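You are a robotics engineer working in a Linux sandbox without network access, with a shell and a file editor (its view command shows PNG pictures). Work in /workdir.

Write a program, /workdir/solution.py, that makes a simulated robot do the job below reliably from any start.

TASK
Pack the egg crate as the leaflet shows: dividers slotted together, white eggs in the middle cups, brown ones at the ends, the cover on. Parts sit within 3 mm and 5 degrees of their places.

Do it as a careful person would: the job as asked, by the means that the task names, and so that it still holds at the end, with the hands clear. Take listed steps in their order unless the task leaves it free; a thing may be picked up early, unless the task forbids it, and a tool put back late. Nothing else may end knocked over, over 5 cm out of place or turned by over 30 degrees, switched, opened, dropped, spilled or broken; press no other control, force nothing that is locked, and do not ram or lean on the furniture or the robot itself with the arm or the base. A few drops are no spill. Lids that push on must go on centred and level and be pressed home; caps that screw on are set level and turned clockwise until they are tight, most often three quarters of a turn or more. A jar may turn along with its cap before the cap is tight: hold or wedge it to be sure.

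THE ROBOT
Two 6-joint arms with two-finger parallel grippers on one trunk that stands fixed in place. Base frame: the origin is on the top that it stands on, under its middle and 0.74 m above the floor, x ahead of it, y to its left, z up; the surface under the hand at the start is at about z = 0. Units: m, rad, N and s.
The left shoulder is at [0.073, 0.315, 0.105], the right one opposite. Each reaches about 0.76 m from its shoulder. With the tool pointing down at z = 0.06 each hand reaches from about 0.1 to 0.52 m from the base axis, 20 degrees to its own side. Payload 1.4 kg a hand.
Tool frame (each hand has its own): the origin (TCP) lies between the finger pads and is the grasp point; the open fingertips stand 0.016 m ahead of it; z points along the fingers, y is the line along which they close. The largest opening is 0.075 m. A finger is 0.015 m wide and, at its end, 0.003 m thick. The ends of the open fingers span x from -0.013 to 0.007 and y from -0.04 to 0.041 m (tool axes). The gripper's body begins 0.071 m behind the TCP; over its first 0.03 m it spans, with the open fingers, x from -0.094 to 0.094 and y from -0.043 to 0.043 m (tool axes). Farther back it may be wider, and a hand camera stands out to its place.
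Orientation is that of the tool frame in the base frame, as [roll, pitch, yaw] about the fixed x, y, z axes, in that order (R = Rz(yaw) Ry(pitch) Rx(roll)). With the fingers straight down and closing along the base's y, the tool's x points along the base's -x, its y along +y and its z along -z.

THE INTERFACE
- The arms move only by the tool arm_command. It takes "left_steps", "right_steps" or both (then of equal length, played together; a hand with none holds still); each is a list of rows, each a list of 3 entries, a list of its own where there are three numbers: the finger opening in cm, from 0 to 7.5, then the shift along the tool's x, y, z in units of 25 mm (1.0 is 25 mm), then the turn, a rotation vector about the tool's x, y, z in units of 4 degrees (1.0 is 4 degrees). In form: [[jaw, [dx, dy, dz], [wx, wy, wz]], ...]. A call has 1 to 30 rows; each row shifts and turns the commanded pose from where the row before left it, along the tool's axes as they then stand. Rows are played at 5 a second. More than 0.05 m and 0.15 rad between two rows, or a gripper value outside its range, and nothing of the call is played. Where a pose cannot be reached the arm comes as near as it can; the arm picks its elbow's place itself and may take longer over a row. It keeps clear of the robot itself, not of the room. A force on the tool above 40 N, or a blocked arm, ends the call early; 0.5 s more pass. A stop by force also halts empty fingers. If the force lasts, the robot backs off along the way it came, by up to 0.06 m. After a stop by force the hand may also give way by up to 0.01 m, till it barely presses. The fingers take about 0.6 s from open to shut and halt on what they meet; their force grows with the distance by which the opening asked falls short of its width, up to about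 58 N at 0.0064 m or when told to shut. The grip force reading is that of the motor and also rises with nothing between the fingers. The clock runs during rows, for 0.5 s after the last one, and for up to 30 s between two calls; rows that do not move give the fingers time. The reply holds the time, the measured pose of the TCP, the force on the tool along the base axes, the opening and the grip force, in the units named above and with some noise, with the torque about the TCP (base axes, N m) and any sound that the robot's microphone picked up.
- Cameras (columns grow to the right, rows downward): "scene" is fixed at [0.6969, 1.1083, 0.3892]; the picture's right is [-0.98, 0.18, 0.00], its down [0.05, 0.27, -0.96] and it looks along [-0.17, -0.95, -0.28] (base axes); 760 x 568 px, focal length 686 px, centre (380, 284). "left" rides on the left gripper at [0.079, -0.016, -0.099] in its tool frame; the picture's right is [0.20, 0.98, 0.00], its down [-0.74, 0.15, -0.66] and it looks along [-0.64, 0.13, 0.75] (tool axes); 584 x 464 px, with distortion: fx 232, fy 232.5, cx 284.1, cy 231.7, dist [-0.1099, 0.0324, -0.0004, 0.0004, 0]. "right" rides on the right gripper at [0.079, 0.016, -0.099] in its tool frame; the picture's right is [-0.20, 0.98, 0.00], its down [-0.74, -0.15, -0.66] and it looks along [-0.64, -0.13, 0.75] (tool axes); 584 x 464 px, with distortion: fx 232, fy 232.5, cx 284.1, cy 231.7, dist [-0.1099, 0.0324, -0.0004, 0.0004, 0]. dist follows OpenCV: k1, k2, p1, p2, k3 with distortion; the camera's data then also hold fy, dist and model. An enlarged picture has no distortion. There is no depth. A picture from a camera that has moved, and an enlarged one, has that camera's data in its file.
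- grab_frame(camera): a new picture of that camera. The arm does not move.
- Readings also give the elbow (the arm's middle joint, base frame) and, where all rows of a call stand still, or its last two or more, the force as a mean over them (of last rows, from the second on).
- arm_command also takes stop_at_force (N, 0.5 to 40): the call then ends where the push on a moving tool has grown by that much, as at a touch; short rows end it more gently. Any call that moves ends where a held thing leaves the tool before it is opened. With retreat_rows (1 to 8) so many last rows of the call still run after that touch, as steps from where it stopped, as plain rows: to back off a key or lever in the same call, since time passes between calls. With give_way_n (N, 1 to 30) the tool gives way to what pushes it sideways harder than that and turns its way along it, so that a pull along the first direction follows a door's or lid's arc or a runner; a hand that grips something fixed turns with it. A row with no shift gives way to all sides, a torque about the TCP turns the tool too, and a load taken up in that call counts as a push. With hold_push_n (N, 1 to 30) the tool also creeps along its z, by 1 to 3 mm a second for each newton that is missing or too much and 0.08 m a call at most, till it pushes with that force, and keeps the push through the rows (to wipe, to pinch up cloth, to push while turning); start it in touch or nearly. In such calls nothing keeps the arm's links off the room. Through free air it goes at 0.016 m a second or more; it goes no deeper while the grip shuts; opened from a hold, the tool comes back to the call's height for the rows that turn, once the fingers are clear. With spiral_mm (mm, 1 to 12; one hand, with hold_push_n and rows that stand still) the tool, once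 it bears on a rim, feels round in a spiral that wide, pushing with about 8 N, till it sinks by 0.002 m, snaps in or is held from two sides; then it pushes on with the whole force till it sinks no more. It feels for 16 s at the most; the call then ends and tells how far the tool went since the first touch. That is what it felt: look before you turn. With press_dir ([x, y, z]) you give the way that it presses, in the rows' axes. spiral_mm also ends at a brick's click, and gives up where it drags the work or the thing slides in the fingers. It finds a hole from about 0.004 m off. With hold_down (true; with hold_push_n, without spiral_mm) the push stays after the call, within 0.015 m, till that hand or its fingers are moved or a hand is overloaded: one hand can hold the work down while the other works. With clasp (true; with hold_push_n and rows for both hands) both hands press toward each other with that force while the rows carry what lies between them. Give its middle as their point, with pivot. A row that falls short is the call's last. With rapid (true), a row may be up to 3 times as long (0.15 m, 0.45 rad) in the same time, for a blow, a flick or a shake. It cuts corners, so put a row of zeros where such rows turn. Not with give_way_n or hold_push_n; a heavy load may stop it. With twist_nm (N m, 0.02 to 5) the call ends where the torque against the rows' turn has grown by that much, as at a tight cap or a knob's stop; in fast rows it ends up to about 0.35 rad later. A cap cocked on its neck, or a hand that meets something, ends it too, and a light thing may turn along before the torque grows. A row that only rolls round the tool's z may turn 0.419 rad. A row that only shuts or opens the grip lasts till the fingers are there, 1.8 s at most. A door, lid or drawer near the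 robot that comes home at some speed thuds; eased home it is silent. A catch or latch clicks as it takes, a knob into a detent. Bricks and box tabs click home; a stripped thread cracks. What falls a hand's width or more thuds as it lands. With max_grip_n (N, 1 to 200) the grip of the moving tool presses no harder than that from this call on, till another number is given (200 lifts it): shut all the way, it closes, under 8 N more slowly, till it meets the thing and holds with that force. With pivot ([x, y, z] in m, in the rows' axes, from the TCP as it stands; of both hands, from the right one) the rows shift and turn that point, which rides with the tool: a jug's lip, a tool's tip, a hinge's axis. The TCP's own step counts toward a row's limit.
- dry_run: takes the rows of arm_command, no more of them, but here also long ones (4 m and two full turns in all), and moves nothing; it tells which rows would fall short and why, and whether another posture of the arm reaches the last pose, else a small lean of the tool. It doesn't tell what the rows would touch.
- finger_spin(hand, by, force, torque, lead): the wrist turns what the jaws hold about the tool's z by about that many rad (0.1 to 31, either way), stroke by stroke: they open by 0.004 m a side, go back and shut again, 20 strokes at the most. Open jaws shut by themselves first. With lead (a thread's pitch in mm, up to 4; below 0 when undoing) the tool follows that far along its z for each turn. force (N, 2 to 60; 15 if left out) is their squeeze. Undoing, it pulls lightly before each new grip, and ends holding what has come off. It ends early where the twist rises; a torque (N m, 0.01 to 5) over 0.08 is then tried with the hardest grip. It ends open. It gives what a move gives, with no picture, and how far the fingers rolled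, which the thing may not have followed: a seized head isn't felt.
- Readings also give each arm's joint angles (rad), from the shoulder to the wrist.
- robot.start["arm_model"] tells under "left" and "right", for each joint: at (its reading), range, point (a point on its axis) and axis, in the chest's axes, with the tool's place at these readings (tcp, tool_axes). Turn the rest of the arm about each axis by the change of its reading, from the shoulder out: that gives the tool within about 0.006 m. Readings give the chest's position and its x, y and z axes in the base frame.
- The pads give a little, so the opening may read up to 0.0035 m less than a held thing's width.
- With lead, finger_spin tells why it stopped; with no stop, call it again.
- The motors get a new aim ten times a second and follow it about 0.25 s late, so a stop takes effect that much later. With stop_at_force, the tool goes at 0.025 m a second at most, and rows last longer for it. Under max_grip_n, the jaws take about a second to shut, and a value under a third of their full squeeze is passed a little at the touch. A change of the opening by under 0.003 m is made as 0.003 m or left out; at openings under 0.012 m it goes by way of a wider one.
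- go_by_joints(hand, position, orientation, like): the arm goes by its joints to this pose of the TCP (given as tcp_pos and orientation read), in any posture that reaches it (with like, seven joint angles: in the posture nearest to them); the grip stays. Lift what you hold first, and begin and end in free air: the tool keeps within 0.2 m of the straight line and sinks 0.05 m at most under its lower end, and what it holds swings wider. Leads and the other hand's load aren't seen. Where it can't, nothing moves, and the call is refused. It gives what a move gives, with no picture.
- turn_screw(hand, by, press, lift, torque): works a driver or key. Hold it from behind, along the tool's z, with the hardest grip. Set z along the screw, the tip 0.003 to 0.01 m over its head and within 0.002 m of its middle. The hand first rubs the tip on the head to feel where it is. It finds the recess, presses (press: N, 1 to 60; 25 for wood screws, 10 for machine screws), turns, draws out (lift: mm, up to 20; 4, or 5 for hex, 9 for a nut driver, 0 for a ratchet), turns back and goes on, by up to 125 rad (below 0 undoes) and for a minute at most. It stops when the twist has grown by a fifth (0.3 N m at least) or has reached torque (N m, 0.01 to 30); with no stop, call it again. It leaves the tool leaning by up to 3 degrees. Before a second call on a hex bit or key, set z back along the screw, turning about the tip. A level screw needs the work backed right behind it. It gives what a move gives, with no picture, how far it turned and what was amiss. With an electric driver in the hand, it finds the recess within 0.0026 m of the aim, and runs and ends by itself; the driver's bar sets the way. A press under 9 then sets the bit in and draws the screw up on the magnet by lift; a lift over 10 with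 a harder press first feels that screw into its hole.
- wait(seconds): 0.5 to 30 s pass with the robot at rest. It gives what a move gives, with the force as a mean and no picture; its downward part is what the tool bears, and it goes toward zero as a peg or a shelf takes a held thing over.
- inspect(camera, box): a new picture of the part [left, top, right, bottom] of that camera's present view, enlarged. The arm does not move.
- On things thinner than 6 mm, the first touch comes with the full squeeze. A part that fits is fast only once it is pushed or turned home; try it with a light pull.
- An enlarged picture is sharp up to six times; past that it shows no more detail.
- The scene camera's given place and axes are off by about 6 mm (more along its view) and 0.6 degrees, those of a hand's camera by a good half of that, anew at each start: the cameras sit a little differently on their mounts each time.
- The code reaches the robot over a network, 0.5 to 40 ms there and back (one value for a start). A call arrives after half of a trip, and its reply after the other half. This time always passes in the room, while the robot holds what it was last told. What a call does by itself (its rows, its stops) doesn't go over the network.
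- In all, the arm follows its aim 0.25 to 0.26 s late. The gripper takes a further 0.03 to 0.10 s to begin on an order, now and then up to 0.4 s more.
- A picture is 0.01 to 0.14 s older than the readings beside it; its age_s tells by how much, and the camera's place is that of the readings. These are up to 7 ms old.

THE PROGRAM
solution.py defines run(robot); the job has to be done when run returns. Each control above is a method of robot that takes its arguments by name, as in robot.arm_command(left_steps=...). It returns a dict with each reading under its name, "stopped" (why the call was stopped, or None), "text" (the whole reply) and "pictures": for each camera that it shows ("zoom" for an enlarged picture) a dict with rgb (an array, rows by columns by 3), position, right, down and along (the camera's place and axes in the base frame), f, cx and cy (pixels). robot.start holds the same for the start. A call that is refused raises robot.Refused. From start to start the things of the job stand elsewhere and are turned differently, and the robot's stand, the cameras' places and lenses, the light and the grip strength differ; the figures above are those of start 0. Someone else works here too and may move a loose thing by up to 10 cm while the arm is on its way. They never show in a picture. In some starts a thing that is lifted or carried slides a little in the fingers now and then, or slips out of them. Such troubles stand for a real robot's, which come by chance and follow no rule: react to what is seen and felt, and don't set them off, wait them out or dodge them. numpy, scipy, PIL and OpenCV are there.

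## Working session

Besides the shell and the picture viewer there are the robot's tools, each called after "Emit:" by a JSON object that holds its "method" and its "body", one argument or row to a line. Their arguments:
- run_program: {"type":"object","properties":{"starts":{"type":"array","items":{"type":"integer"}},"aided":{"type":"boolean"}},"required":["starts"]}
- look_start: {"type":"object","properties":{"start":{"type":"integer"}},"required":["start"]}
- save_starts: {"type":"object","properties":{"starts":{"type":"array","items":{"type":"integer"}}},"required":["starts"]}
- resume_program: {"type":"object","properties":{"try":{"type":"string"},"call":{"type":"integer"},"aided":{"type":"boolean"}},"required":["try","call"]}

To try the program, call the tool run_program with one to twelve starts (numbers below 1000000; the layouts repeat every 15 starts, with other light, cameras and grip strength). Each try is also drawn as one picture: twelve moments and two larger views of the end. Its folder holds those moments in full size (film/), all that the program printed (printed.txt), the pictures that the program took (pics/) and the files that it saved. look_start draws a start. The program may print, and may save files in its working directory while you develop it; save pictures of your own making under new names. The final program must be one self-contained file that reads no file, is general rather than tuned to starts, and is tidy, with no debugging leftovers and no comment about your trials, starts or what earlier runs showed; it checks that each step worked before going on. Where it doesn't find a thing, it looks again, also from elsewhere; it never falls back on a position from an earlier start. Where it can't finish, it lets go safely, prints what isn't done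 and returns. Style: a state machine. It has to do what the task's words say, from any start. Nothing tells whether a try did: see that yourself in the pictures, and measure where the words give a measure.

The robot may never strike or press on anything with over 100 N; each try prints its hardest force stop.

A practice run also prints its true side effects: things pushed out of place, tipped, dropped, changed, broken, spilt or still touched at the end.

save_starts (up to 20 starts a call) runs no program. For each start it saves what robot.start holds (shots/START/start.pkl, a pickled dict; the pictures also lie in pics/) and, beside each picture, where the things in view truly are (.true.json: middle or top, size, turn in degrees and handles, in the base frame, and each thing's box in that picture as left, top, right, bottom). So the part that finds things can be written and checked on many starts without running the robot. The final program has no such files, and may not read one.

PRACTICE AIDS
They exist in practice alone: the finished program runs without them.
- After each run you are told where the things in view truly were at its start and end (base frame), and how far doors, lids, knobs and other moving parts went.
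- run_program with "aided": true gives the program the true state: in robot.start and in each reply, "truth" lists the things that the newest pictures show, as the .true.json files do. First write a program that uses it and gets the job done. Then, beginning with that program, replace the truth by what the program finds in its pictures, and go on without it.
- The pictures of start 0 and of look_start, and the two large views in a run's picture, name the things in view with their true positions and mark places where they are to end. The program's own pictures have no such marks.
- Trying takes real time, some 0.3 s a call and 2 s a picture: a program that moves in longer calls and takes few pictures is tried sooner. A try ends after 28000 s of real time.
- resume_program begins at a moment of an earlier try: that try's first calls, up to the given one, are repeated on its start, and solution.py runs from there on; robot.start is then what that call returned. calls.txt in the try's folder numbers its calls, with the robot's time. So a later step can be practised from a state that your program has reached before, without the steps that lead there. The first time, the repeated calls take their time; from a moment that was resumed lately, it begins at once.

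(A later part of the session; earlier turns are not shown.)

```bash
cd /workdir; cat src/14_job.py
```

```text
# ---------------------------------------------------------------- the job

# Setbacks allowed since a thing last reached its goal: of one kind, and in all.
MOST_ALIKE, MOST_SETBACKS = 4, 10
MOST_STEPS, MOST_RESEATS = 200, 8


class Job:
    """The state machine: each state is a method that returns the next state."""

    def __init__(self, robot):
        self.world = World(robot)
        self.survey, self.planner = Survey(self.world), Planner(self.world)
        self.scout = Scout(self.world, self.survey)
        self.hands = Hands(self.world, self.survey, self.scout)
        self.plan, self.arm, self.examined = None, None, set()
        self.setbacks, self.unfound, self.reseats, self.inspected = [], None, 0, False

    def run(self):
        state = self.search
        for step in itertools.count():
            try:
                state = state()
            except (Setback, self.world.robot.Refused) as trouble:
                print(f"Setback: {trouble}.")
                self.setbacks.append(str(trouble))
                state = None if state == self.retire else self.recover
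            if state is None:
                return self.report()
            if state == self.choose and (step > MOST_STEPS or self.stalled()) or step > 2 * MOST_STEPS:
                state = self.retire

    def stalled(self):
        return len(self.setbacks) > MOST_SETBACKS or any(self.setbacks.count(text) > MOST_ALIKE for text in self.setbacks)

    def open_goals(self):
        return [goal for goal in self.world.goals if not self.fills(self.world.occupant(goal), goal)]

    def fills(self, thing, goal):
        return thing is not None and goal in self.world.goals and thing.name == goal.kind

    def free(self, places, thing):
        return [(place, 0.0) for place in places if place.kind in (thing.name, "egg" * (thing.name in EGGS))
                and self.world.occupant(place) is None]

    def plan_for(self, thing):
        """A plan that takes a thing to its goal, or to a rest from which it gets there more easily."""
        world, planner, goals = self.world, self.planner, self.free(self.world.goals, thing)
        plan = planner.direct(thing, goals)
        if plan and (plan.cost < EASY or thing.name not in EGGS):
            return plan
        rests = self.free(world.cups + world.slots, thing) + goals * (thing.name in EGGS)
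        if thing is world.cover and planner.can_take(thing):
            rests = planner.table_spots(self.scout.views_toward(thing))
        return cheapest([plan, planner.by_way_of(thing, rests, goals)])

    # ---- states

    def search(self):
        """Looks about until every thing is found, or there is nowhere left to look from."""
        for view in self.scout.views(self.arm):
            self.survey.take_in(view)
            if not self.survey.missing():
                break
        self.unfound = self.survey.missing()
        for thing in self.world.named(*DIVIDERS):
            self.judge(thing)
        return self.choose

    def choose(self):
        """Decides on the next thing to move, in the leaflet's order."""
        world, goals = self.world, self.open_goals()
        if self.arm and self.arm.load:
            return self.put
        if not goals:
            return self.retire
        if self.survey.missing() != self.unfound:
            return self.search
        if not world.crate.known:
            self.unfound = None
            raise Setback("the crate isn't found")
        kind = goals[0].kind
        if kind == "cover" and not self.inspected:
            return self.inspect
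        things = [thing for thing in world.named(*(EGG_COUNT if kind in EGGS else [kind]))
                  if thing.known and not self.fills(thing, thing.place)]
        things.sort(key=lambda thing: (thing.place is not None, thing.name != "white"))
        for thing in things:
            if thing.name in EGGS and thing.holder is Table and thing not in self.examined:
                self.scout.examine(thing)
                self.examined.add(thing)
            self.plan = self.plan_for(thing)
            if self.plan:
                return self.take
        if kind == "cover" and things:
            return self.drag
        self.unfound = None
        raise Setback(f"no {kind} one can be brought to its place")

    def take(self):
        self.arm = self.plan.arm
        try:
            self.hands.take(self.plan)
        except Setback:
            self.planner.failed.append(self.plan.thing.T @ self.plan.hold)
            raise
        return self.put

    def put(self):
        world, arm, handling, load = self.world, self.arm, self.plan.handling, self.arm.load
        places = [(self.plan.place, 0.0)] + [(place, 2.0) for place, _ in self.free(world.goals, load) if self.plan.place in world.goals]
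        places += [(place, 6.0) for place, _ in self.free(world.cups + world.slots, load)]
        seat = self.planner.seat(arm, handling, [entry for entry in places if entry[0].holder.known])
        if seat is None:
            self.planner.failed.append(self.plan.origin @ self.plan.hold)
            self.hands.put_back(self.plan)
            raise Setback(f"there is no way to put the {load.name} one in")
        self.inspected &= load is world.cover
        self.hands.put(self.plan, *seat)
        self.judge(load)
        if self.fills(load, load.place):
            self.setbacks.clear()
        return self.choose

    def judge(self, thing):
        """Takes a thing's place from it if it doesn't sit well there, so that it is put in anew."""
        if thing.place in self.world.goals and not sits(thing, thing.place) and self.reseats < MOST_RESEATS:
            print(f"The {thing.name} one doesn't sit well.")
            thing.place, self.reseats = None, self.reseats + 1

    def drag(self):
        self.arm, hook, pull = self.planner.hook()
        self.hands.drag(self.arm, hook, pull)
        return self.choose

    def inspect(self):
        """Looks the packed crate over from two sides before the cover goes on."""
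        world, crate = self.world, self.world.crate
        for self.arm in self.scout.visit(crate, crate.at + Z * 38 * MM, 2):
            self.hands.look(self.arm.camera, crate, *world.contents(crate), enlarge=True, dim=False)
        for thing in world.contents(crate):
            self.judge(thing)
        self.inspected = True
        return self.choose

    def recover(self):
        """Finds out what the hand still holds and gets it clear."""
        arm = self.arm
        if arm is not None:
            if arm.load and not self.hands.holds(arm, self.plan.handling):
                arm.load.put(Table, arm.load.T, np.eye(6))
                arm.load.found, arm.load = False, None
            if arm.at[2] < 0.12:
                self.hands.lift(arm, 50 * MM)
        return self.choose

    def retire(self):
        """Leaves the hands empty and clear."""
        if self.arm is not None:
            if self.arm.load:
                self.hands.put_back(self.plan)
            self.scout.raise_arm(self.arm)

    def report(self):
        left = [goal.kind for goal in self.open_goals()]
        print(f"Not done: {', '.join(left)} not in place." if left else "The crate is packed.")


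def run(robot):
    Job(robot).run()
```

```bash
cd /workdir; cat src/11_plan.py src/12_scout.py
```

```text
# ---------------------------------------------------------------- choosing holds

class Handling:
    """One way to take a kind of thing. `holds` are tool poses in its frame, each with a cost; `turns` are
    the turns that leave the thing looking the same."""

    def __init__(self, holds, turns, width, opening, release, force, lift, least=1 * MM):
        self.holds, self.costs = np.array([T for T, _ in holds]), np.array([cost for _, cost in holds])
        self.turns = np.array([flat(0, 0, 2 * math.pi * k / turns) for k in range(turns)])
        self.width, self.opening, self.release = width, opening, release
        self.force, self.lift, self.least = force, lift, least

    def lift_for(self, place):
        return 85 * MM if place.kind == "cover" else self.lift


def pinch(tip, R):
    """The tool pose with these axes whose fingertips reach down to this point."""
    return pose(R, tip - R[:, 2] * TIP + Z * 6 * MM * abs(R[2, 0]))


def egg_holds(sideways=0.0, cost=0.0):
    """Across the widest part of the shell, from above to well below it."""
    holds = []
    for tilt in np.arange(-90, 131, 10) * DEG:
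        R = down(0, tilt)
        holds.append((pose(R, mm(0, sideways, 3.5) - R @ mm(-3.5, 0, 8)), cost))
    return holds


def tilts(low, high):
    return np.arange(low, high + 1, 5) * DEG


BY_EDGE = Handling([(pinch(mm(x, 0, 13), down(0, tilt)), abs(x) / 125)
                    for tilt in tilts(-15, 45) for x in (0, -8, 8, -15, 15)], 2, 4 * MM, 34 * MM, 12 * MM, 200, 55 * MM)
BY_SHELL = Handling(egg_holds(), 24, 43 * MM, 60 * MM, 52 * MM, 14, 55 * MM)
BY_SHELL_TIGHTLY = Handling(egg_holds(cost=1), 24, 43 * MM, 50 * MM, 50 * MM, 14, 55 * MM, least=-4 * MM)
BY_HANDLE, BY_HANDLE_FROM_AFAR = (
    Handling([(pinch(mm(x, 0, z), down(0, tilt)), abs(x) / 40) for tilt in steep for x in offsets],
             2, 16 * MM, 44 * MM, 40 * MM, 200, 45 * MM)
    for steep, offsets, z in ((tilts(-20, 35), (0, 8, -8), 75), (tilts(0, 70), (0, -8, -20), 78)))
BY_END = Handling([(pinch(mm(x, y, 50), down(math.pi / 2, tilt)), 1.5)
                   for tilt in tilts(0, 55) for x in (-101.5, 101.5) for y in (-34, -28, -22, 30, 38)],
                  2, 6 * MM, 30 * MM, 26 * MM, 200, 40 * MM, least=3 * MM)
BY_SLAT = Handling([(pinch(mm(x, 0, 58), down(0, tilt)), 0.6 + abs(x) / 60)
                    for tilt in tilts(0, 65) for x in (-50, -62, -74)], 2, 26 * MM, 48 * MM, 44 * MM, 200, 40 * MM, least=3 * MM)
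BY_SIDE = Handling([(pinch(mm(x, y, 56), down(0, tilt)), 1.8 + abs(x) / 100)
                    for tilt in tilts(0, 65) for x in (0, -25, -50) for y in (-63.5, 63.5)],
                   2, 22 * MM, 44 * MM, 40 * MM, 200, 40 * MM, least=3 * MM)
# The first ways bring a thing to its goal; the others will do to bring it nearer.
HANDLINGS = {"long": [BY_EDGE], "short": [BY_EDGE], "white": [BY_SHELL, BY_SHELL_TIGHTLY], "brown": [BY_SHELL, BY_SHELL_TIGHTLY],
             "cover": [BY_HANDLE, BY_HANDLE_FROM_AFAR, BY_SLAT, BY_END, BY_SIDE]}
# Under this cost no other way is looked for.
EASY = 2.2


def leans(thing):
    """The ways in which a thing may rest on its way, the upright one first: an egg may lean in a cup."""
    angles = np.array([0, 15, -15, 30, -30, 45, -45] if thing.name in EGGS else [0]) * DEG
    return [pose(turn(Y * lean), -X * EGG_PIVOT[2] * math.sin(lean)) for lean in angles]


class Plan:
    """Which arm takes which thing by which hold, and in which place and pose it leaves it."""

    def __init__(self, cost, arm, thing, handling, hold, place, rest):
        self.cost, self.arm, self.thing, self.handling, self.hold = cost, arm, thing, handling, hold
        self.origin, self.place, self.rest = thing.T, place, rest


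def cheapest(plans):
    return min((plan for plan in plans if plan and np.isfinite(plan.cost)), key=lambda plan: plan.cost, default=None)


class Planner:
    """Rates tool poses by the room that the joints and the hand have there."""

    def __init__(self, world):
        self.world, self.failed = world, []

    def rate(self, arm, tools, width, lift, bodies, least, enough=8 * MM, pivot=None):
        """The cost of coming down to each of these tool poses; infinite where it can't be done."""
        shape, tools = tools.shape[:-2], tools.reshape(-1, 4, 4)
        q = arm.joints(tools)
        cost, some = np.full(len(tools), np.inf), np.flatnonzero(slack(q) > 0.06)
        cost[some] = 2 * np.maximum(0, 0.45 - slack(q[some])) + 0.15 * np.abs(q[some, 4:]).sum(1)
        cost[some] += 3 * np.maximum(0, STRETCHED + 0.25 - q[some, 2])
        cost[some] += 0.6 * np.maximum(0, np.arccos(-tools[some, 2, 2].clip(-1, 1)) - 10 * DEG)
        for T in self.failed:
            miss = ((tools[some] - T) * (0.2, 0.2, 0.2, 1)).reshape(-1, 16)
            cost[some] += 0.4 * np.exp(-(miss ** 2).sum(1) / (60 * MM) ** 2)
        tight = np.zeros(len(tools))
        for height in (0, 20 * MM, lift):
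            if len(some):
                raised = arm.hovering(tools[some], height, pivot)
                clear = arm.clearance(raised, width, bodies, cap=enough + height / 2)
                tight[some] = np.maximum(tight[some], 1 - (clear - height / 4) / enough)
                fits = (clear > least) & (slack(arm.joints(raised)) > 0.03)
                cost[some[~fits]], some = np.inf, some[fits]
        return (cost + tight).reshape(shape)

    def put_costs(self, arm, thing, handling, holds, place):
        """The cost of putting the thing in a place, for each of the holds and each of its turns."""
        tools, middle = place.T @ handling.turns @ holds[:, None], place.T[:3, 3]
        least, bodies = min(handling.least, 0.0) / 4 + 0.5 * MM, self.world.standing(thing)
        cost = self.rate(arm, tools, handling.release, handling.lift_for(place), bodies, least, pivot=middle)
        return cost + np.linalg.norm(middle - shoulder(arm.side))

    def pick_costs(self, arm, thing, T, handling):
        """The cost of taking a thing at pose T, for each of the holds and each of its turns."""
        tools = T @ handling.turns @ handling.holds[:, None]
        bodies = self.world.standing(thing) + [Body(thing.shape, T)] * (thing is self.world.cover)
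        return self.rate(arm, tools, handling.opening, handling.lift, bodies, handling.least) + 4 * tools[..., 2, 1] ** 2

    def plan(self, thing, T, handlings, places, lean=np.eye(4)):
        """The cheapest way to take a thing from pose T to one of these places, each given with a cost."""
        plans = []
        for arm, handling in itertools.product(self.world.arms, handlings):
            pick = self.pick_costs(arm, thing, T, handling)
            some = np.flatnonzero(np.isfinite(pick).any(1))
            for place, extra in places if len(some) else ():
                put = self.put_costs(arm, thing, handling, lean @ handling.holds[some], place)
                total = handling.costs[some] + pick[some].min(1) + put.min(1) + extra
                k = total.argmin()
                hold = handling.turns[pick[some[k]].argmin()] @ handling.holds[some[k]]
                plans.append(Plan(total[k], arm, thing, handling, hold, place, place.T @ handling.turns[put[k].argmin()] @ lean))
        return cheapest(plans)

    def can_take(self, thing):
        return any(np.isfinite(self.pick_costs(arm, thing, thing.T, handling)).any()
                   for arm in self.world.arms for handling in HANDLINGS[thing.name])

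    def direct(self, thing, goals, T=None):
        """A plan that takes a thing straight to one of its goals, or None."""
        for handling in HANDLINGS[thing.name][:2 if thing.name in EGGS else 1]:
            if plan := self.plan(thing, thing.T if T is None else T, [handling], goals):
                return plan

    def by_way_of(self, thing, rests, goals):
        """A plan that takes a thing to one of these rests from which it can go on to a goal, or None.
        Its cost is that of both moves."""
        plans = []
        for lean in leans(thing):
            left = rests
            while plan := self.plan(thing, thing.T, HANDLINGS[thing.name], left, lean):
                if onward := self.direct(thing, goals, plan.rest):
                    plan.cost += onward.cost + 0.5
                    plans.append(plan)
                    break
                left = [rest for rest in left if rest[0] is not plan.place]
        return cheapest(plans)

    def seat(self, arm, handling, places):
        """The best of these places for the load as it lies in the hand and the turn that it gets there, or None."""
        hold, options = inv(arm.load.offset), []
        squared = flat(0, 0, math.atan2(hold[0, 1], hold[1, 1]) * (arm.load.name in EGGS))
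        for n, lean in enumerate(leans(arm.load)):
            for place, extra in places:
                costs = self.put_costs(arm, arm.load, handling, (lean @ squared @ hold)[None], place)[0]
                options.append((costs.min() + extra + (n and 1.5 + n / 10), place, handling.turns[costs.argmin()] @ lean @ squared))
            cost, place, spin = min(options, key=lambda option: option[0])
            if cost < EASY:
                break
        return (place, spin) if np.isfinite(cost) else None

    # ---- the cover, where it stands too far away

    def table_spots(self, views, count=40):
        """Places for the cover, each with a cost, that show as bare table and are in easy reach."""
        world, cover = self.world, self.world.cover
        grid = np.stack(np.meshgrid(np.arange(0.1, 1.0, 0.01), np.arange(-0.9, 1.1, 0.01), 0.0, indexing="ij"), -1)[:, :, 0]
        bare, bodies = np.zeros(grid.shape[:2], bool), world.standing(cover)
        for view in views:
            bare |= Tones(view, world.occluders(view)).bare(grid)
        bare = cv2.morphologyEx(bare.astype(np.uint8), cv2.MORPH_CLOSE, np.ones((3, 3))) > 0
        bare |= np.all(np.abs(apply(inv(cover.T), grid)) < mm(125, 95, 50), axis=-1)
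        for body in bodies:
            bare &= body.distance(grid + Z * 4 * MM, 30 * MM) > 25 * MM
        spots = np.array([flat(x, y, yaw) for x, y, _ in grid[::3, ::3][bare[::3, ::3]] for yaw in np.arange(12) * 15 * DEG])
        outline = np.array([(x, y, 0, 1) for x in np.linspace(-0.105, 0.105, 9) for y in np.linspace(-0.075, 0.075, 7)])
        cells = np.round(((spots @ outline.T)[:, :2].swapaxes(1, 2) - grid[0, 0, :2]) / 0.01).astype(int)
        cells = np.clip(cells + 1, 0, bare.shape)
        spots = spots[np.pad(bare[:-1, :-1], 1)[cells[..., 0], cells[..., 1]].all(1)]
        tools = spots[:, None] @ BY_HANDLE.turns @ pinch(mm(0, 0, 115), down(0, 15 * DEG))
        ease = np.max([slack(arm.joints(tools)).max(1) for arm in world.arms], axis=0)
        costs = np.linalg.norm(spots[:, :3, 3] - cover.at, axis=1) + 3 * np.maximum(0, 0.4 - ease)
        chosen = []
        for k in np.argsort(costs):
            if ease[k] > 0.15 and len(chosen) < count and all(distance_between(spots[k], spots[i]) > 70 * MM for i in chosen):
                chosen.append(k)
        return [(Place(Table, "spot", spots[k]), costs[k]) for k in chosen]

    def hook(self):
        """An arm, its tool's pose on the cover and a pull that draws the cover nearer."""
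        world, cover, options = self.world, self.world.cover, []
        bodies = world.standing(cover)
        outline = apply(cover.T, cover.shape.points[cover.shape.points[:, 2] < 10 * MM])
        tips = apply(cover.T, [mm(x, s * y, z) for x in range(-80, 81, 20) for y in (18, 24, 32) for s in (-1, 1)
                               for z in (59, 62, 65)])
        for arm, aside in itertools.product(world.arms, (0, 20 * DEG, -20 * DEG)):
            toward = unit(turn(Z * aside) @ (shoulder(arm.side) - cover.at) * (1, 1, 0))
            ways = [(tilt, roll) for tilt in tilts(20, 70) for roll in (0, -math.pi / 2, math.pi / 2)]
            axes = [down(math.atan2(-toward[1], -toward[0]), tilt) @ turn(Z * roll) for tilt, roll in ways]
            tools = np.array([[pose(R, tip - R[:, 2] * TIP) for R in axes] for tip in tips])
            cost = self.rate(arm, tools, 0.0, 40 * MM, bodies + [cover.body()], 0.0, enough=4 * MM)
            cost += [tilt + 0.1 * abs(roll) for tilt, roll in ways]
            cost += 8 * np.abs(np.cross(tips - cover.at, toward)[:, 2:]) + 120 * tips[:, 2:] + abs(aside)
            tools, cost = tools[np.isfinite(cost)], cost[np.isfinite(cost)]
            for length in mm(30, 50, 70) if len(tools) else ():
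                if min(body.distance(outline + toward * length, 30 * MM).min() for body in bodies) < 12 * MM:
                    break
                catches = arm.clearance(pose(p=toward * 18 * MM) @ tools, 0.0, [cover.body()]) < 0
                total = np.where(catches, cost, np.inf) + self.rate(arm, pose(p=toward * length) @ tools, 0.0, 40 * MM, bodies, 6 * MM)
                options.append((total.min() - 15 * length, arm, inv(cover.T) @ tools[total.argmin()], toward * length))
        best = min(options, key=lambda option: option[0], default=[np.inf])
        if not np.isfinite(best[0]):
            raise Setback("the cover is out of reach")
        return best[1:]


# ---------------------------------------------------------------- going to look

# Arms and headings (in degrees) from which the table is looked over.
LOOKOUTS = ((0, -15), (0, -65), (1, 60), (0, 35), (1, 5), (1, 110), (1, -50), (0, 85), (0, -110))
# A point beyond the open fingers that the hand's camera sees well.
BEFORE_THE_HAND = mm(-15, 0, 133)
ELBOW_ROOM = 60 * MM


class Scout:
    """Takes the hands to where they work, or to where their cameras see what is needed."""

    def __init__(self, world, survey):
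        self.world, self.survey = world, survey

    def raise_arm(self, arm, heading=None, tilt=20 * DEG):
        """Brings the hand high over its own base, looking toward a heading; tells whether it could."""
        heading = inverse_kinematics(arm.read, arm.side)[0] if heading is None else heading
        tilt = tilt if self.world.leaflet.known else max(tilt, 35 * DEG)
        posture = np.array([heading, -0.45, math.pi - tilt - CRANK - 0.97, 1.42, 0, 0])
        return arm.travel(arm.true_for(forward_kinematics(posture, arm.side)[0]), self.world.obstacles(arm))

    def reach(self, arm, goal):
        """Takes a hand to a pose, the other arm making room if it has to; tells whether there was a way."""
        world, other = self.world, self.world.other(arm)
        room = arm.clearance(shifted(goal, Z * ELBOW_ROOM)[None], WIDEST, other.bodies(), arm.load_points(), ELBOW_ROOM)[0]
        if room >= ELBOW_ROOM and arm.travel(goal, world.obstacles(arm)):
            return True
        self.raise_arm(other, other.side * 60 * DEG)
        return arm.travel(goal, world.obstacles(arm))

    def views(self, first=None):
        """View after view of the table: from where the cameras are, then from the lookouts."""
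        world = self.world
        if first is not None:
            yield world.picture(first.camera)
        yield world.picture(world.scene)
        for tilt, (index, heading) in itertools.product((20, 42, 0), LOOKOUTS):
            arm = world.arms[index]
            if arm.at[2] < 0.2:
                self.raise_arm(arm)
            if self.raise_arm(arm, (heading + tilt - 20) * DEG, tilt * DEG):
                yield world.picture(arm.camera)

    def views_toward(self, thing):
        """Views of the table between a thing and the nearer arm."""
        world = self.world
        arm = min(world.arms, key=lambda arm: np.linalg.norm(thing.at - shoulder(arm.side)))
        toward = thing.at - shoulder(arm.side)
        for aside in (0, 35 * DEG * arm.side):
            if self.raise_arm(arm, math.atan2(toward[1], toward[0]) + aside, 8 * DEG):
                view = world.picture(arm.camera)
                for other in (world.crate, world.rack):
                    world.observe(view, other)
                yield view
        yield world.picture(world.scene)

    def visit(self, thing, middle, count):
        """Takes a hand in turn to so many places from which it sees a thing from different sides."""
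        world, options, sides = self.world, [], []
        bodies = world.standing(thing, *world.contents(thing))
        for arm, tilt in itertools.product(world.arms, (25 * DEG, 10 * DEG, 40 * DEG)):
            yaws = np.arange(24) * 15 * DEG
            tools = np.array([pose(down(yaw, tilt), middle) @ pose(p=-BEFORE_THE_HAND) for yaw in yaws])
            room = np.minimum(slack(arm.joints(tools)), 0.4)
            for k in np.flatnonzero((room > 0.12) & (arm.clearance(tools, WIDEST, world.standing()) > 28 * MM)):
                if in_sight((tools[k] @ arm.camera.mount.value)[:3, 3], middle, bodies):
                    options.append((abs(tilt - 25 * DEG) - room[k] + 0.3 * (arm.side < 0), yaws[k], arm, tools[k]))
        while options and len(sides) < count:
            def cost(option):
                alike = [math.cos(option[1] - side) ** 2 for side in sides]
                return option[0] + 1.5 * (max(alike) if sides else -abs(math.sin(option[1] - usual)) / 2)

            usual = math.atan2(*np.mean([(math.sin(o[1]), math.cos(o[1])) for o in options], axis=0))
            _, yaw, arm, tool = options.pop(int(np.argmin([cost(option) for option in options])))
            arm.jaw = WIDEST
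            if self.reach(arm, tool):
                sides.append(yaw)
                yield arm
            else:
                options = [option for option in options if option[2] is not arm or math.cos(option[1] - yaw) < 0.8]

    def examine(self, egg):
        """Finds out from two sides how an egg rests on the table."""
        world, guesses, views = self.world, Stance.all_at(egg.at), 0
        for arm in self.visit(egg, egg.at, 2):
            view, views = world.picture(arm.camera, Body(BALL, egg.T), 35 * MM), views + 1
            others = world.occluders(view, egg)
            guesses = [guess.refined(view, egg.shape, others, 9 * MM) for guess in guesses]
            best = max(guesses, key=lambda guess: guess.merit)
            egg.put(Table, best.T, best.doubt + spread(mm(4, 4, 0), 0.0))
            guesses = [Stance(pose(guess.T[:3, :3], egg.at), guess.doubt, guess.support) for guess in guesses]
            if best.support < 0.45 * views:
                egg.found = False
                raise Setback(f"the {egg.name} egg isn't where it was")
```

```bash
cd /workdir; cat src/08_world.py src/10_survey.py
```

```text
# ---------------------------------------------------------------- the scene

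FIT_DOUBT = spread(0.15 * MM, 0.06 * DEG)
EGGS, DIVIDERS = ("brown", "white", "egg"), ("long", "short")
EGG_PIVOT = mm(0, 0, -7.8)


def seat_doubt(kind, T, placed):
    """How closely a thing at pose T follows its slot or cup. An egg tilts about a point under its middle."""
    if kind in DIVIDERS:
        return turned(spread(mm(1, 0.4, 0.2), np.array([0.7 if placed else 2, 0.1, 0.5]) * DEG), T)
    if kind in EGGS:
        return about(spread(0.15 * MM, (3 if placed else 1) * DEG), T[:3, :3] @ -EGG_PIVOT)
    return resting(1 * MM, 0.5 * DEG)


class World:
    """The robot, its cameras and the things that it knows of. Until a cup of the egg board has been
    seen, a stand-in "egg" sits in it."""

    def __init__(self, robot):
        self.robot, self.chart, self.things = robot, Map(), []
        self.scene = SceneCamera(robot, self.chart)
        self.arms = [Arm(robot, self.chart, name) for name in SIDES]
        self.large = [self.add(name) for name in ("leaflet", "cover", "crate", "board", "rack")]
        self.leaflet, self.cover, self.crate, self.board, self.rack = self.large
        self.slots = [Place(self.rack, kind, T) for kind, T in RACK_SLOTS]
        self.cups = [Place(self.board, "egg", pose(p=cup)) for cup in BOARD_CUPS]
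        self.goals = [Place(self.crate, kind, T) for kind, T in CRATE_SLOTS]
        self.goals += [Place(self.crate, "brown" if cup[0] else "white", pose(p=cup)) for cup in CRATE_CUPS]
        self.goals.append(Place(self.crate, "cover", pose(p=Z * FLOOR_Z)))
        for place in self.slots + self.cups:
            self.seat(self.add(place.kind), place, place.offset)

    def add(self, name):
        self.things.append(Thing(self.chart, name))
        return self.things[-1]

    def seat(self, thing, place, T, placed=False):
        thing.put(place.holder, T, seat_doubt(thing.name, T, placed), place)

    def named(self, *names):
        return [thing for thing in self.things if thing.name in names and thing.found]

    def occupant(self, place):
        return next((thing for thing in self.things if thing.place is place and thing.found), None)

    def other(self, arm):
        return self.arms[arm is self.arms[0]]

    def contents(self, thing):
        return [other for other in self.things if other.holder is thing and other.found]

    def whole(self, thing):
        """The shape of a thing with all that sits in it."""
        parts = [Body(part.shape, part.offset) for part in self.contents(thing)]
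        return Group([Body(thing.shape, np.eye(4)), *parts]) if parts else thing.shape

    def standing(self, *but):
        return [thing.body() for thing in self.things if thing.known and thing not in but] + TRUNK

    def obstacles(self, arm, *but):
        """What this arm and its load must keep clear of."""
        return self.standing(arm.load, *but) + self.other(arm).bodies()

    def occluders(self, view, *but):
        bodies = self.standing(*but)
        for arm in self.arms:
            if arm.camera is not view.camera:
                bodies += arm.bodies()
            elif arm not in but:
                bodies.append(arm.body())
        return bodies

    def picture(self, camera, body=None, margin=20 * MM):
        """A new view; with a body, enlarged to show just that."""
        if body is None:
            return camera.took(View(self.robot.grab_frame(camera=camera.name)["pictures"][camera.name]))
        whole = copy.copy(camera.whole)
        whole.T = camera.T
        corners = apply(body.T, body.shape.corners)
        pixels, size = whole.project(corners), np.array([whole.width, whole.height])
        low, high = np.clip(pixels.min(0), 0, size), np.clip(pixels.max(0), 0, size)
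        half = size / 2 * np.clip(((high - low + 2 * margin * whole.scale(corners.mean(0))) / size).max(), 1 / 6, 1)
        middle = np.clip((low + high) / 2, half, size - half)
        box = [int(value) for value in (*(middle - half), *(middle + half))]
        return camera.took(View(self.robot.inspect(camera=camera.name, box=box)["pictures"]["zoom"]))

    def search(self, view, frame, extra=0.0):
        """Finds a thing or a hand in a view, within its doubt and this much more."""
        view.T = view.camera.T
        doubt = self.chart.doubt(frame, view.camera) + extra
        body, contents = frame.body(), [] if frame in self.arms else self.contents(frame)
        others = self.occluders(view, frame, *contents)
        if not contents:
            return search_pose(view, body, doubt, others)
        T = search_pose(view, Body(self.whole(frame), body.T), doubt, others).T
        return self.fit_alone(view, frame, T, doubt, others)

    def fit_alone(self, view, thing, T, doubt, others):
        """Fits a thing that lies about pose T by its own edges, without those of its contents."""
        others = others + [Body(part.shape, T @ part.offset) for part in self.contents(thing)]
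        return fit_pose(view, Body(thing.shape, T), 2 * doubt, others, reaches=(2, 1.5))

    def accept(self, view, frame, fit, jump=None):
        """Enters a fit into the map. A thing that lies well outside its doubt is taken to have made a `jump`;
        if it is screwed down, the hand has."""
        noise = np.linalg.inv(fit.info + np.linalg.inv(spread(0.1, 1.0)))
        miss, noise = gap(frame.T, fit.T) + noise @ fit.pull, 9 * noise + FIT_DOUBT
        if jump is not None and miss @ np.linalg.solve(self.chart.doubt(frame, view.camera) + noise, miss) > 25:
            (view.camera.arm if frame in (self.board, self.rack) else frame).loosen(jump)
        self.chart.update(frame, view.camera, miss, noise)
        view.T = view.camera.T

    def observe(self, view, frame, least=0.5, jump=None):
        """Measures a thing or a hand in a view; tells whether it is there, or None if the view can't tell."""
        fit = self.search(view, frame)
        if jump is not None and fit.support < least + 0.2 and fit.expected:
            wider = self.search(view, frame, jump)
            fit = wider if wider.support > max(fit.support, least) + 0.12 else fit
        if fit.support >= least:
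            self.accept(view, frame, fit, jump)
            return True
        return False if fit.expected >= (30 if frame.name in EGGS else 120) else None


# ---------------------------------------------------------------- the survey

BALL = EggShape(BROWN, 24 * MM, 24 * MM, 0.0)
PUSHED, MISREAD = resting(12 * MM, 6 * DEG), spread(8 * MM, 2 * DEG)
# How a divider may stand in or on its slot, along its own axes.
ASKEW = spread(mm(4, 0.7, 5), np.array([3, 4, 0.7]) * DEG)
# The share of its edges that must show for a thing to count as found.
PROOF = {"leaflet": 0.7, "cover": 0.55, "crate": 0.6, "board": 0.5, "rack": 0.55}


def along_ray(view, point, share):
    """Doubt about a point's distance from the camera."""
    ray = np.r_[point - view.eye, 0, 0, 0] * share
    return np.outer(ray, ray)


def in_sight(eye, point, bodies):
    return cast_all(bodies, eye, unit(point - eye)[None])[0][0] > np.linalg.norm(point - eye)


class Stance:
    """A guess at how an egg rests on the table, with the support that the views so far give it."""

    def __init__(self, T, doubt=spread(4 * MM, 14 * DEG), support=0.0):
        self.T, self.doubt, self.support = T, doubt, support

    @staticmethod
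    def all_at(point):
        lying = [turn(Z * yaw) @ turn(Y * 84 * DEG) for yaw in np.arange(8) * math.pi / 4]
        return [Stance(pose(R, point)) for R in (np.eye(3), *lying)]

    @property
    def merit(self):
        """Counts against an egg that neither stands nor lies."""
        tilt = angle(self.T[:3, 2], Z)
        return self.support - 0.5 * max(0, min(tilt, abs(tilt - 90 * DEG) - 15 * DEG))

    def refined(self, view, shape, others, stray=2 * MM):
        """The guess after this view, set down on the table along the line of sight."""
        doubt = self.doubt + spread([stray, stray, 2 * MM], 2 * DEG) + along_ray(view, self.T[:3, 3], 0.03)
        fit = search_pose(view, Body(shape, self.T), doubt, others)
        if fit.info is None:
            return self
        axis = fit.T[:3, 2]
        R = turn(Z * math.atan2(axis[1], axis[0])) @ turn(Y * angle(axis, Z))
        point = view.on_level(view.project(fit.T[:3, 3]), -shape.support(-R[2:])[0] @ R[2])
        doubt = np.linalg.inv(np.linalg.inv(doubt) + fit.info / 9)
        return Stance(pose(R, point), block_diag(np.diag(mm(4, 4, 1) ** 2), doubt[3:, 3:]), self.support + fit.support)


class Survey:
    """Finds the things in whatever views it is given."""

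    def __init__(self, world):
        self.world = world

    def missing(self):
        world = self.world
        names = [thing.name for thing in world.things if not thing.found and thing.name not in EGGS]
        return names + [kind for kind, count in EGG_COUNT.items() for _ in range(count - len(world.named(kind)))]

    def eggs_missing(self):
        return any(name in EGGS for name in self.missing())

    def take_in(self, view):
        world = self.world
        if view.camera is not world.scene and view.camera.arm.load is None:
            world.observe(view, view.camera.arm)
        for thing in reversed(world.large):
            if thing.known and thing.holder is Table:
                self.follow(view, thing)
        tones = Tones(view, world.occluders(view))
        for thing in world.large:
            if not thing.found and self.find(tones, thing):
                view.T = view.camera.T
                tones = Tones(view, world.occluders(view))
        for holder in (world.board, world.crate)[:1 + bool(world.contents(world.crate))]:
            if holder.known and self.eggs_missing():
                self.count_eggs(tones, holder)
        for holder in (world.crate, world.rack):
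            if holder.known and set(DIVIDERS) & set(self.missing()):
                self.count_dividers(view.camera, holder)
        if len(world.named(*EGGS)) < sum(EGG_COUNT.values()):
            view.T = view.camera.T
            self.find_strays(Tones(view, world.occluders(view)))

    # ---- the large things

    def follow(self, view, thing, dim=False):
        """Keeps up with a large thing, and tells whether it shows. A loose one counts as missing once it is
        seen not to be there. Less of it has to show where it is `dim`, in the shadow of the hand."""
        world, least = self.world, PROOF[thing.name] - (0.3 if dim else 0.1)
        if thing in (world.board, world.rack):
            return world.observe(view, thing, least, None if dim or view.camera is world.scene else MISREAD)
        seen = world.observe(view, thing, least, PUSHED)
        if seen is False:
            seen = thing.found = self.confirm(view.camera, thing, thing.T, world.chart.doubt(thing, view.camera) + PUSHED)
        return seen

    def find(self, tones, thing):
        world, view = self.world, tones.view
        shape, others = world.whole(thing), world.occluders(view)
        two_sided = thing is world.leaflet or thing is not world.board and world.contents(thing)
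        azimuths = tuple((np.arange(30 if two_sided else 15) + 0.5) * 12 * DEG)
        fits = []
        for _, T in likely_poses(tones, shape, self.level(thing), azimuths, 15 * MM, 0.3)[:4]:
            if thing is world.crate and two_sided and T[:3, 0] @ thing.T[:3, 0] < 0:
                T = T @ flat(0, 0, math.pi)
            doubt = spread(mm(10, 10, 3), np.array([1.5, 1.5, 6]) * DEG) + along_ray(view, T[:3, 3], 0.05)
            fits.append(search_pose(view, Body(shape, T), doubt, others))
            if fits[-1].support > 0.8 and thing is not world.rack:
                break
        fits = [fit for fit in fits if fit.support > PROOF[thing.name] - 0.15 and fit.count > 100]
        for fit in sorted(fits, key=lambda fit: -fit.support)[:2]:
            doubt = spread(2 * MM, 1.5 * DEG) + along_ray(view, fit.T[:3, 3], 0.02)
            if self.confirm(view.camera, thing, fit.T, doubt):
                return True
        return False

    def level(self, thing):
        return CRATE_FEET if thing is self.world.crate else 0.0

    def confirm(self, camera, thing, T, doubt):
        """Looks for a large thing about pose T in an enlarged view, and enters it if it is there."""
        world = self.world
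        body = Body(world.whole(thing), T)
        view = world.picture(camera, body)
        others = world.occluders(view, thing, *world.contents(thing))
        fit = search_pose(view, body, doubt, others)
        if thing is world.rack:
            flipped = search_pose(view, Body(body.shape, T @ flat(0, 0, math.pi)), doubt, others)
            fit = max(fit, flipped, key=lambda fit: fit.support)
        else:
            fit = world.fit_alone(view, thing, fit.T, doubt, others)
        if fit.support < PROOF[thing.name] or fit.count < 100 or angle(fit.T[:3, 2], Z) > 8 * DEG:
            return False
        thing.put(Table, flat(*fit.T[:2, 3], yaw_of(fit.T), self.level(thing)), resting(0.1, 20 * DEG))
        world.accept(view, thing, fit)
        return True

    def count_dividers(self, camera, holder):
        """Looks for lost dividers in the free slots of the crate or the rack."""
        world = self.world
        view = world.picture(camera, Body(world.whole(holder), holder.T), 60 * MM)
        for slot in world.slots + world.goals if world.observe(view, holder, 0.4) else ():
            lost = [thing for thing in world.things if thing.name == slot.kind in DIVIDERS and not thing.found]
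            if lost and slot.holder is holder and not world.occupant(slot):
                fit = search_pose(view, Body(lost[0].shape, slot.T), turned(ASKEW, slot.T), world.occluders(view))
                if fit.support > 0.55 and fit.count > 80:
                    lost[0].put(holder, inv(holder.T) @ fit.T, spread(1.5 * MM, 1 * DEG), slot)

    # ---- the eggs

    def colour_of(self, view, point, table):
        """Tells a white egg from a brown one by the colour about its middle."""
        spots = point + np.cross(unit(point - view.eye), DRAWS[:40, :3]) * 5 * MM + Z * 6 * MM
        colours = sample(view.smooth(1.0), view.project(spots)[None])[0] - table
        return "brown" if np.median(colours[:, 1:].sum(1)) > 0.68 else "white"

    def count_eggs(self, tones, holder):
        """Settles what is in those cups of the board or the crate that show well."""
        world = self.world
        cups = [cup for cup in world.cups + world.goals if cup.holder is holder and cup.kind in EGGS
                and world.occupant(cup) not in world.named(*EGG_COUNT)]
        if not any(tones.view.inside(tones.view.project(cup.T[:3, 3]), 20) for cup in cups):
            return
        view = world.picture(tones.view.camera, Body(world.whole(holder), holder.T), 30 * MM)
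        if not world.observe(view, holder, 0.4):
            return
        for cup in sorted(cups, key=lambda cup: np.linalg.norm(cup.T[:3, 3] - view.eye)):
            stand_in, middle = world.occupant(cup), cup.T[:3, 3]
            others, colour = world.occluders(view, stand_in), self.colour_of(view, middle, tones.table)
            if not view.inside(view.project(middle), 20) or not in_sight(view.eye, middle + Z * 6 * MM, others):
                continue
            fit = search_pose(view, Body(SHAPES[colour], cup.T), spread(1 * MM, 3 * DEG), others)
            full = fit.support > 0.55 and fit.count > 22 and colour in self.missing()
            if stand_in and (full or fit.support < 0.3 and fit.expected >= 30):
                world.things.remove(stand_in)
            if full:
                world.seat(world.add(colour), cup, cup.offset)
        if not self.eggs_missing():
            world.things = [thing for thing in world.things if thing.name != "egg"]

    def find_strays(self, tones):
        world, taken = self.world, []
        for _, T in likely_poses(tones, BALL, 24 * MM, (math.pi,), 6 * MM, 0.45)[:4]:
            point = T[:3, 3]
            kind = self.colour_of(tones.view, point, tones.table)
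            if kind not in self.missing() or any(np.linalg.norm(point - other) < 40 * MM for other in taken):
                continue
            taken.append(point)
            view = world.picture(tones.view.camera, Body(BALL, T))
            others = world.occluders(view)
            guesses = [guess.refined(view, SHAPES[kind], others) for guess in Stance.all_at(point)]
            best = max(guesses, key=lambda guess: guess.merit)
            if best.support > 0.6:
                world.add(kind).put(Table, best.T, best.doubt + spread(mm(5, 5, 0), 3 * DEG))
```

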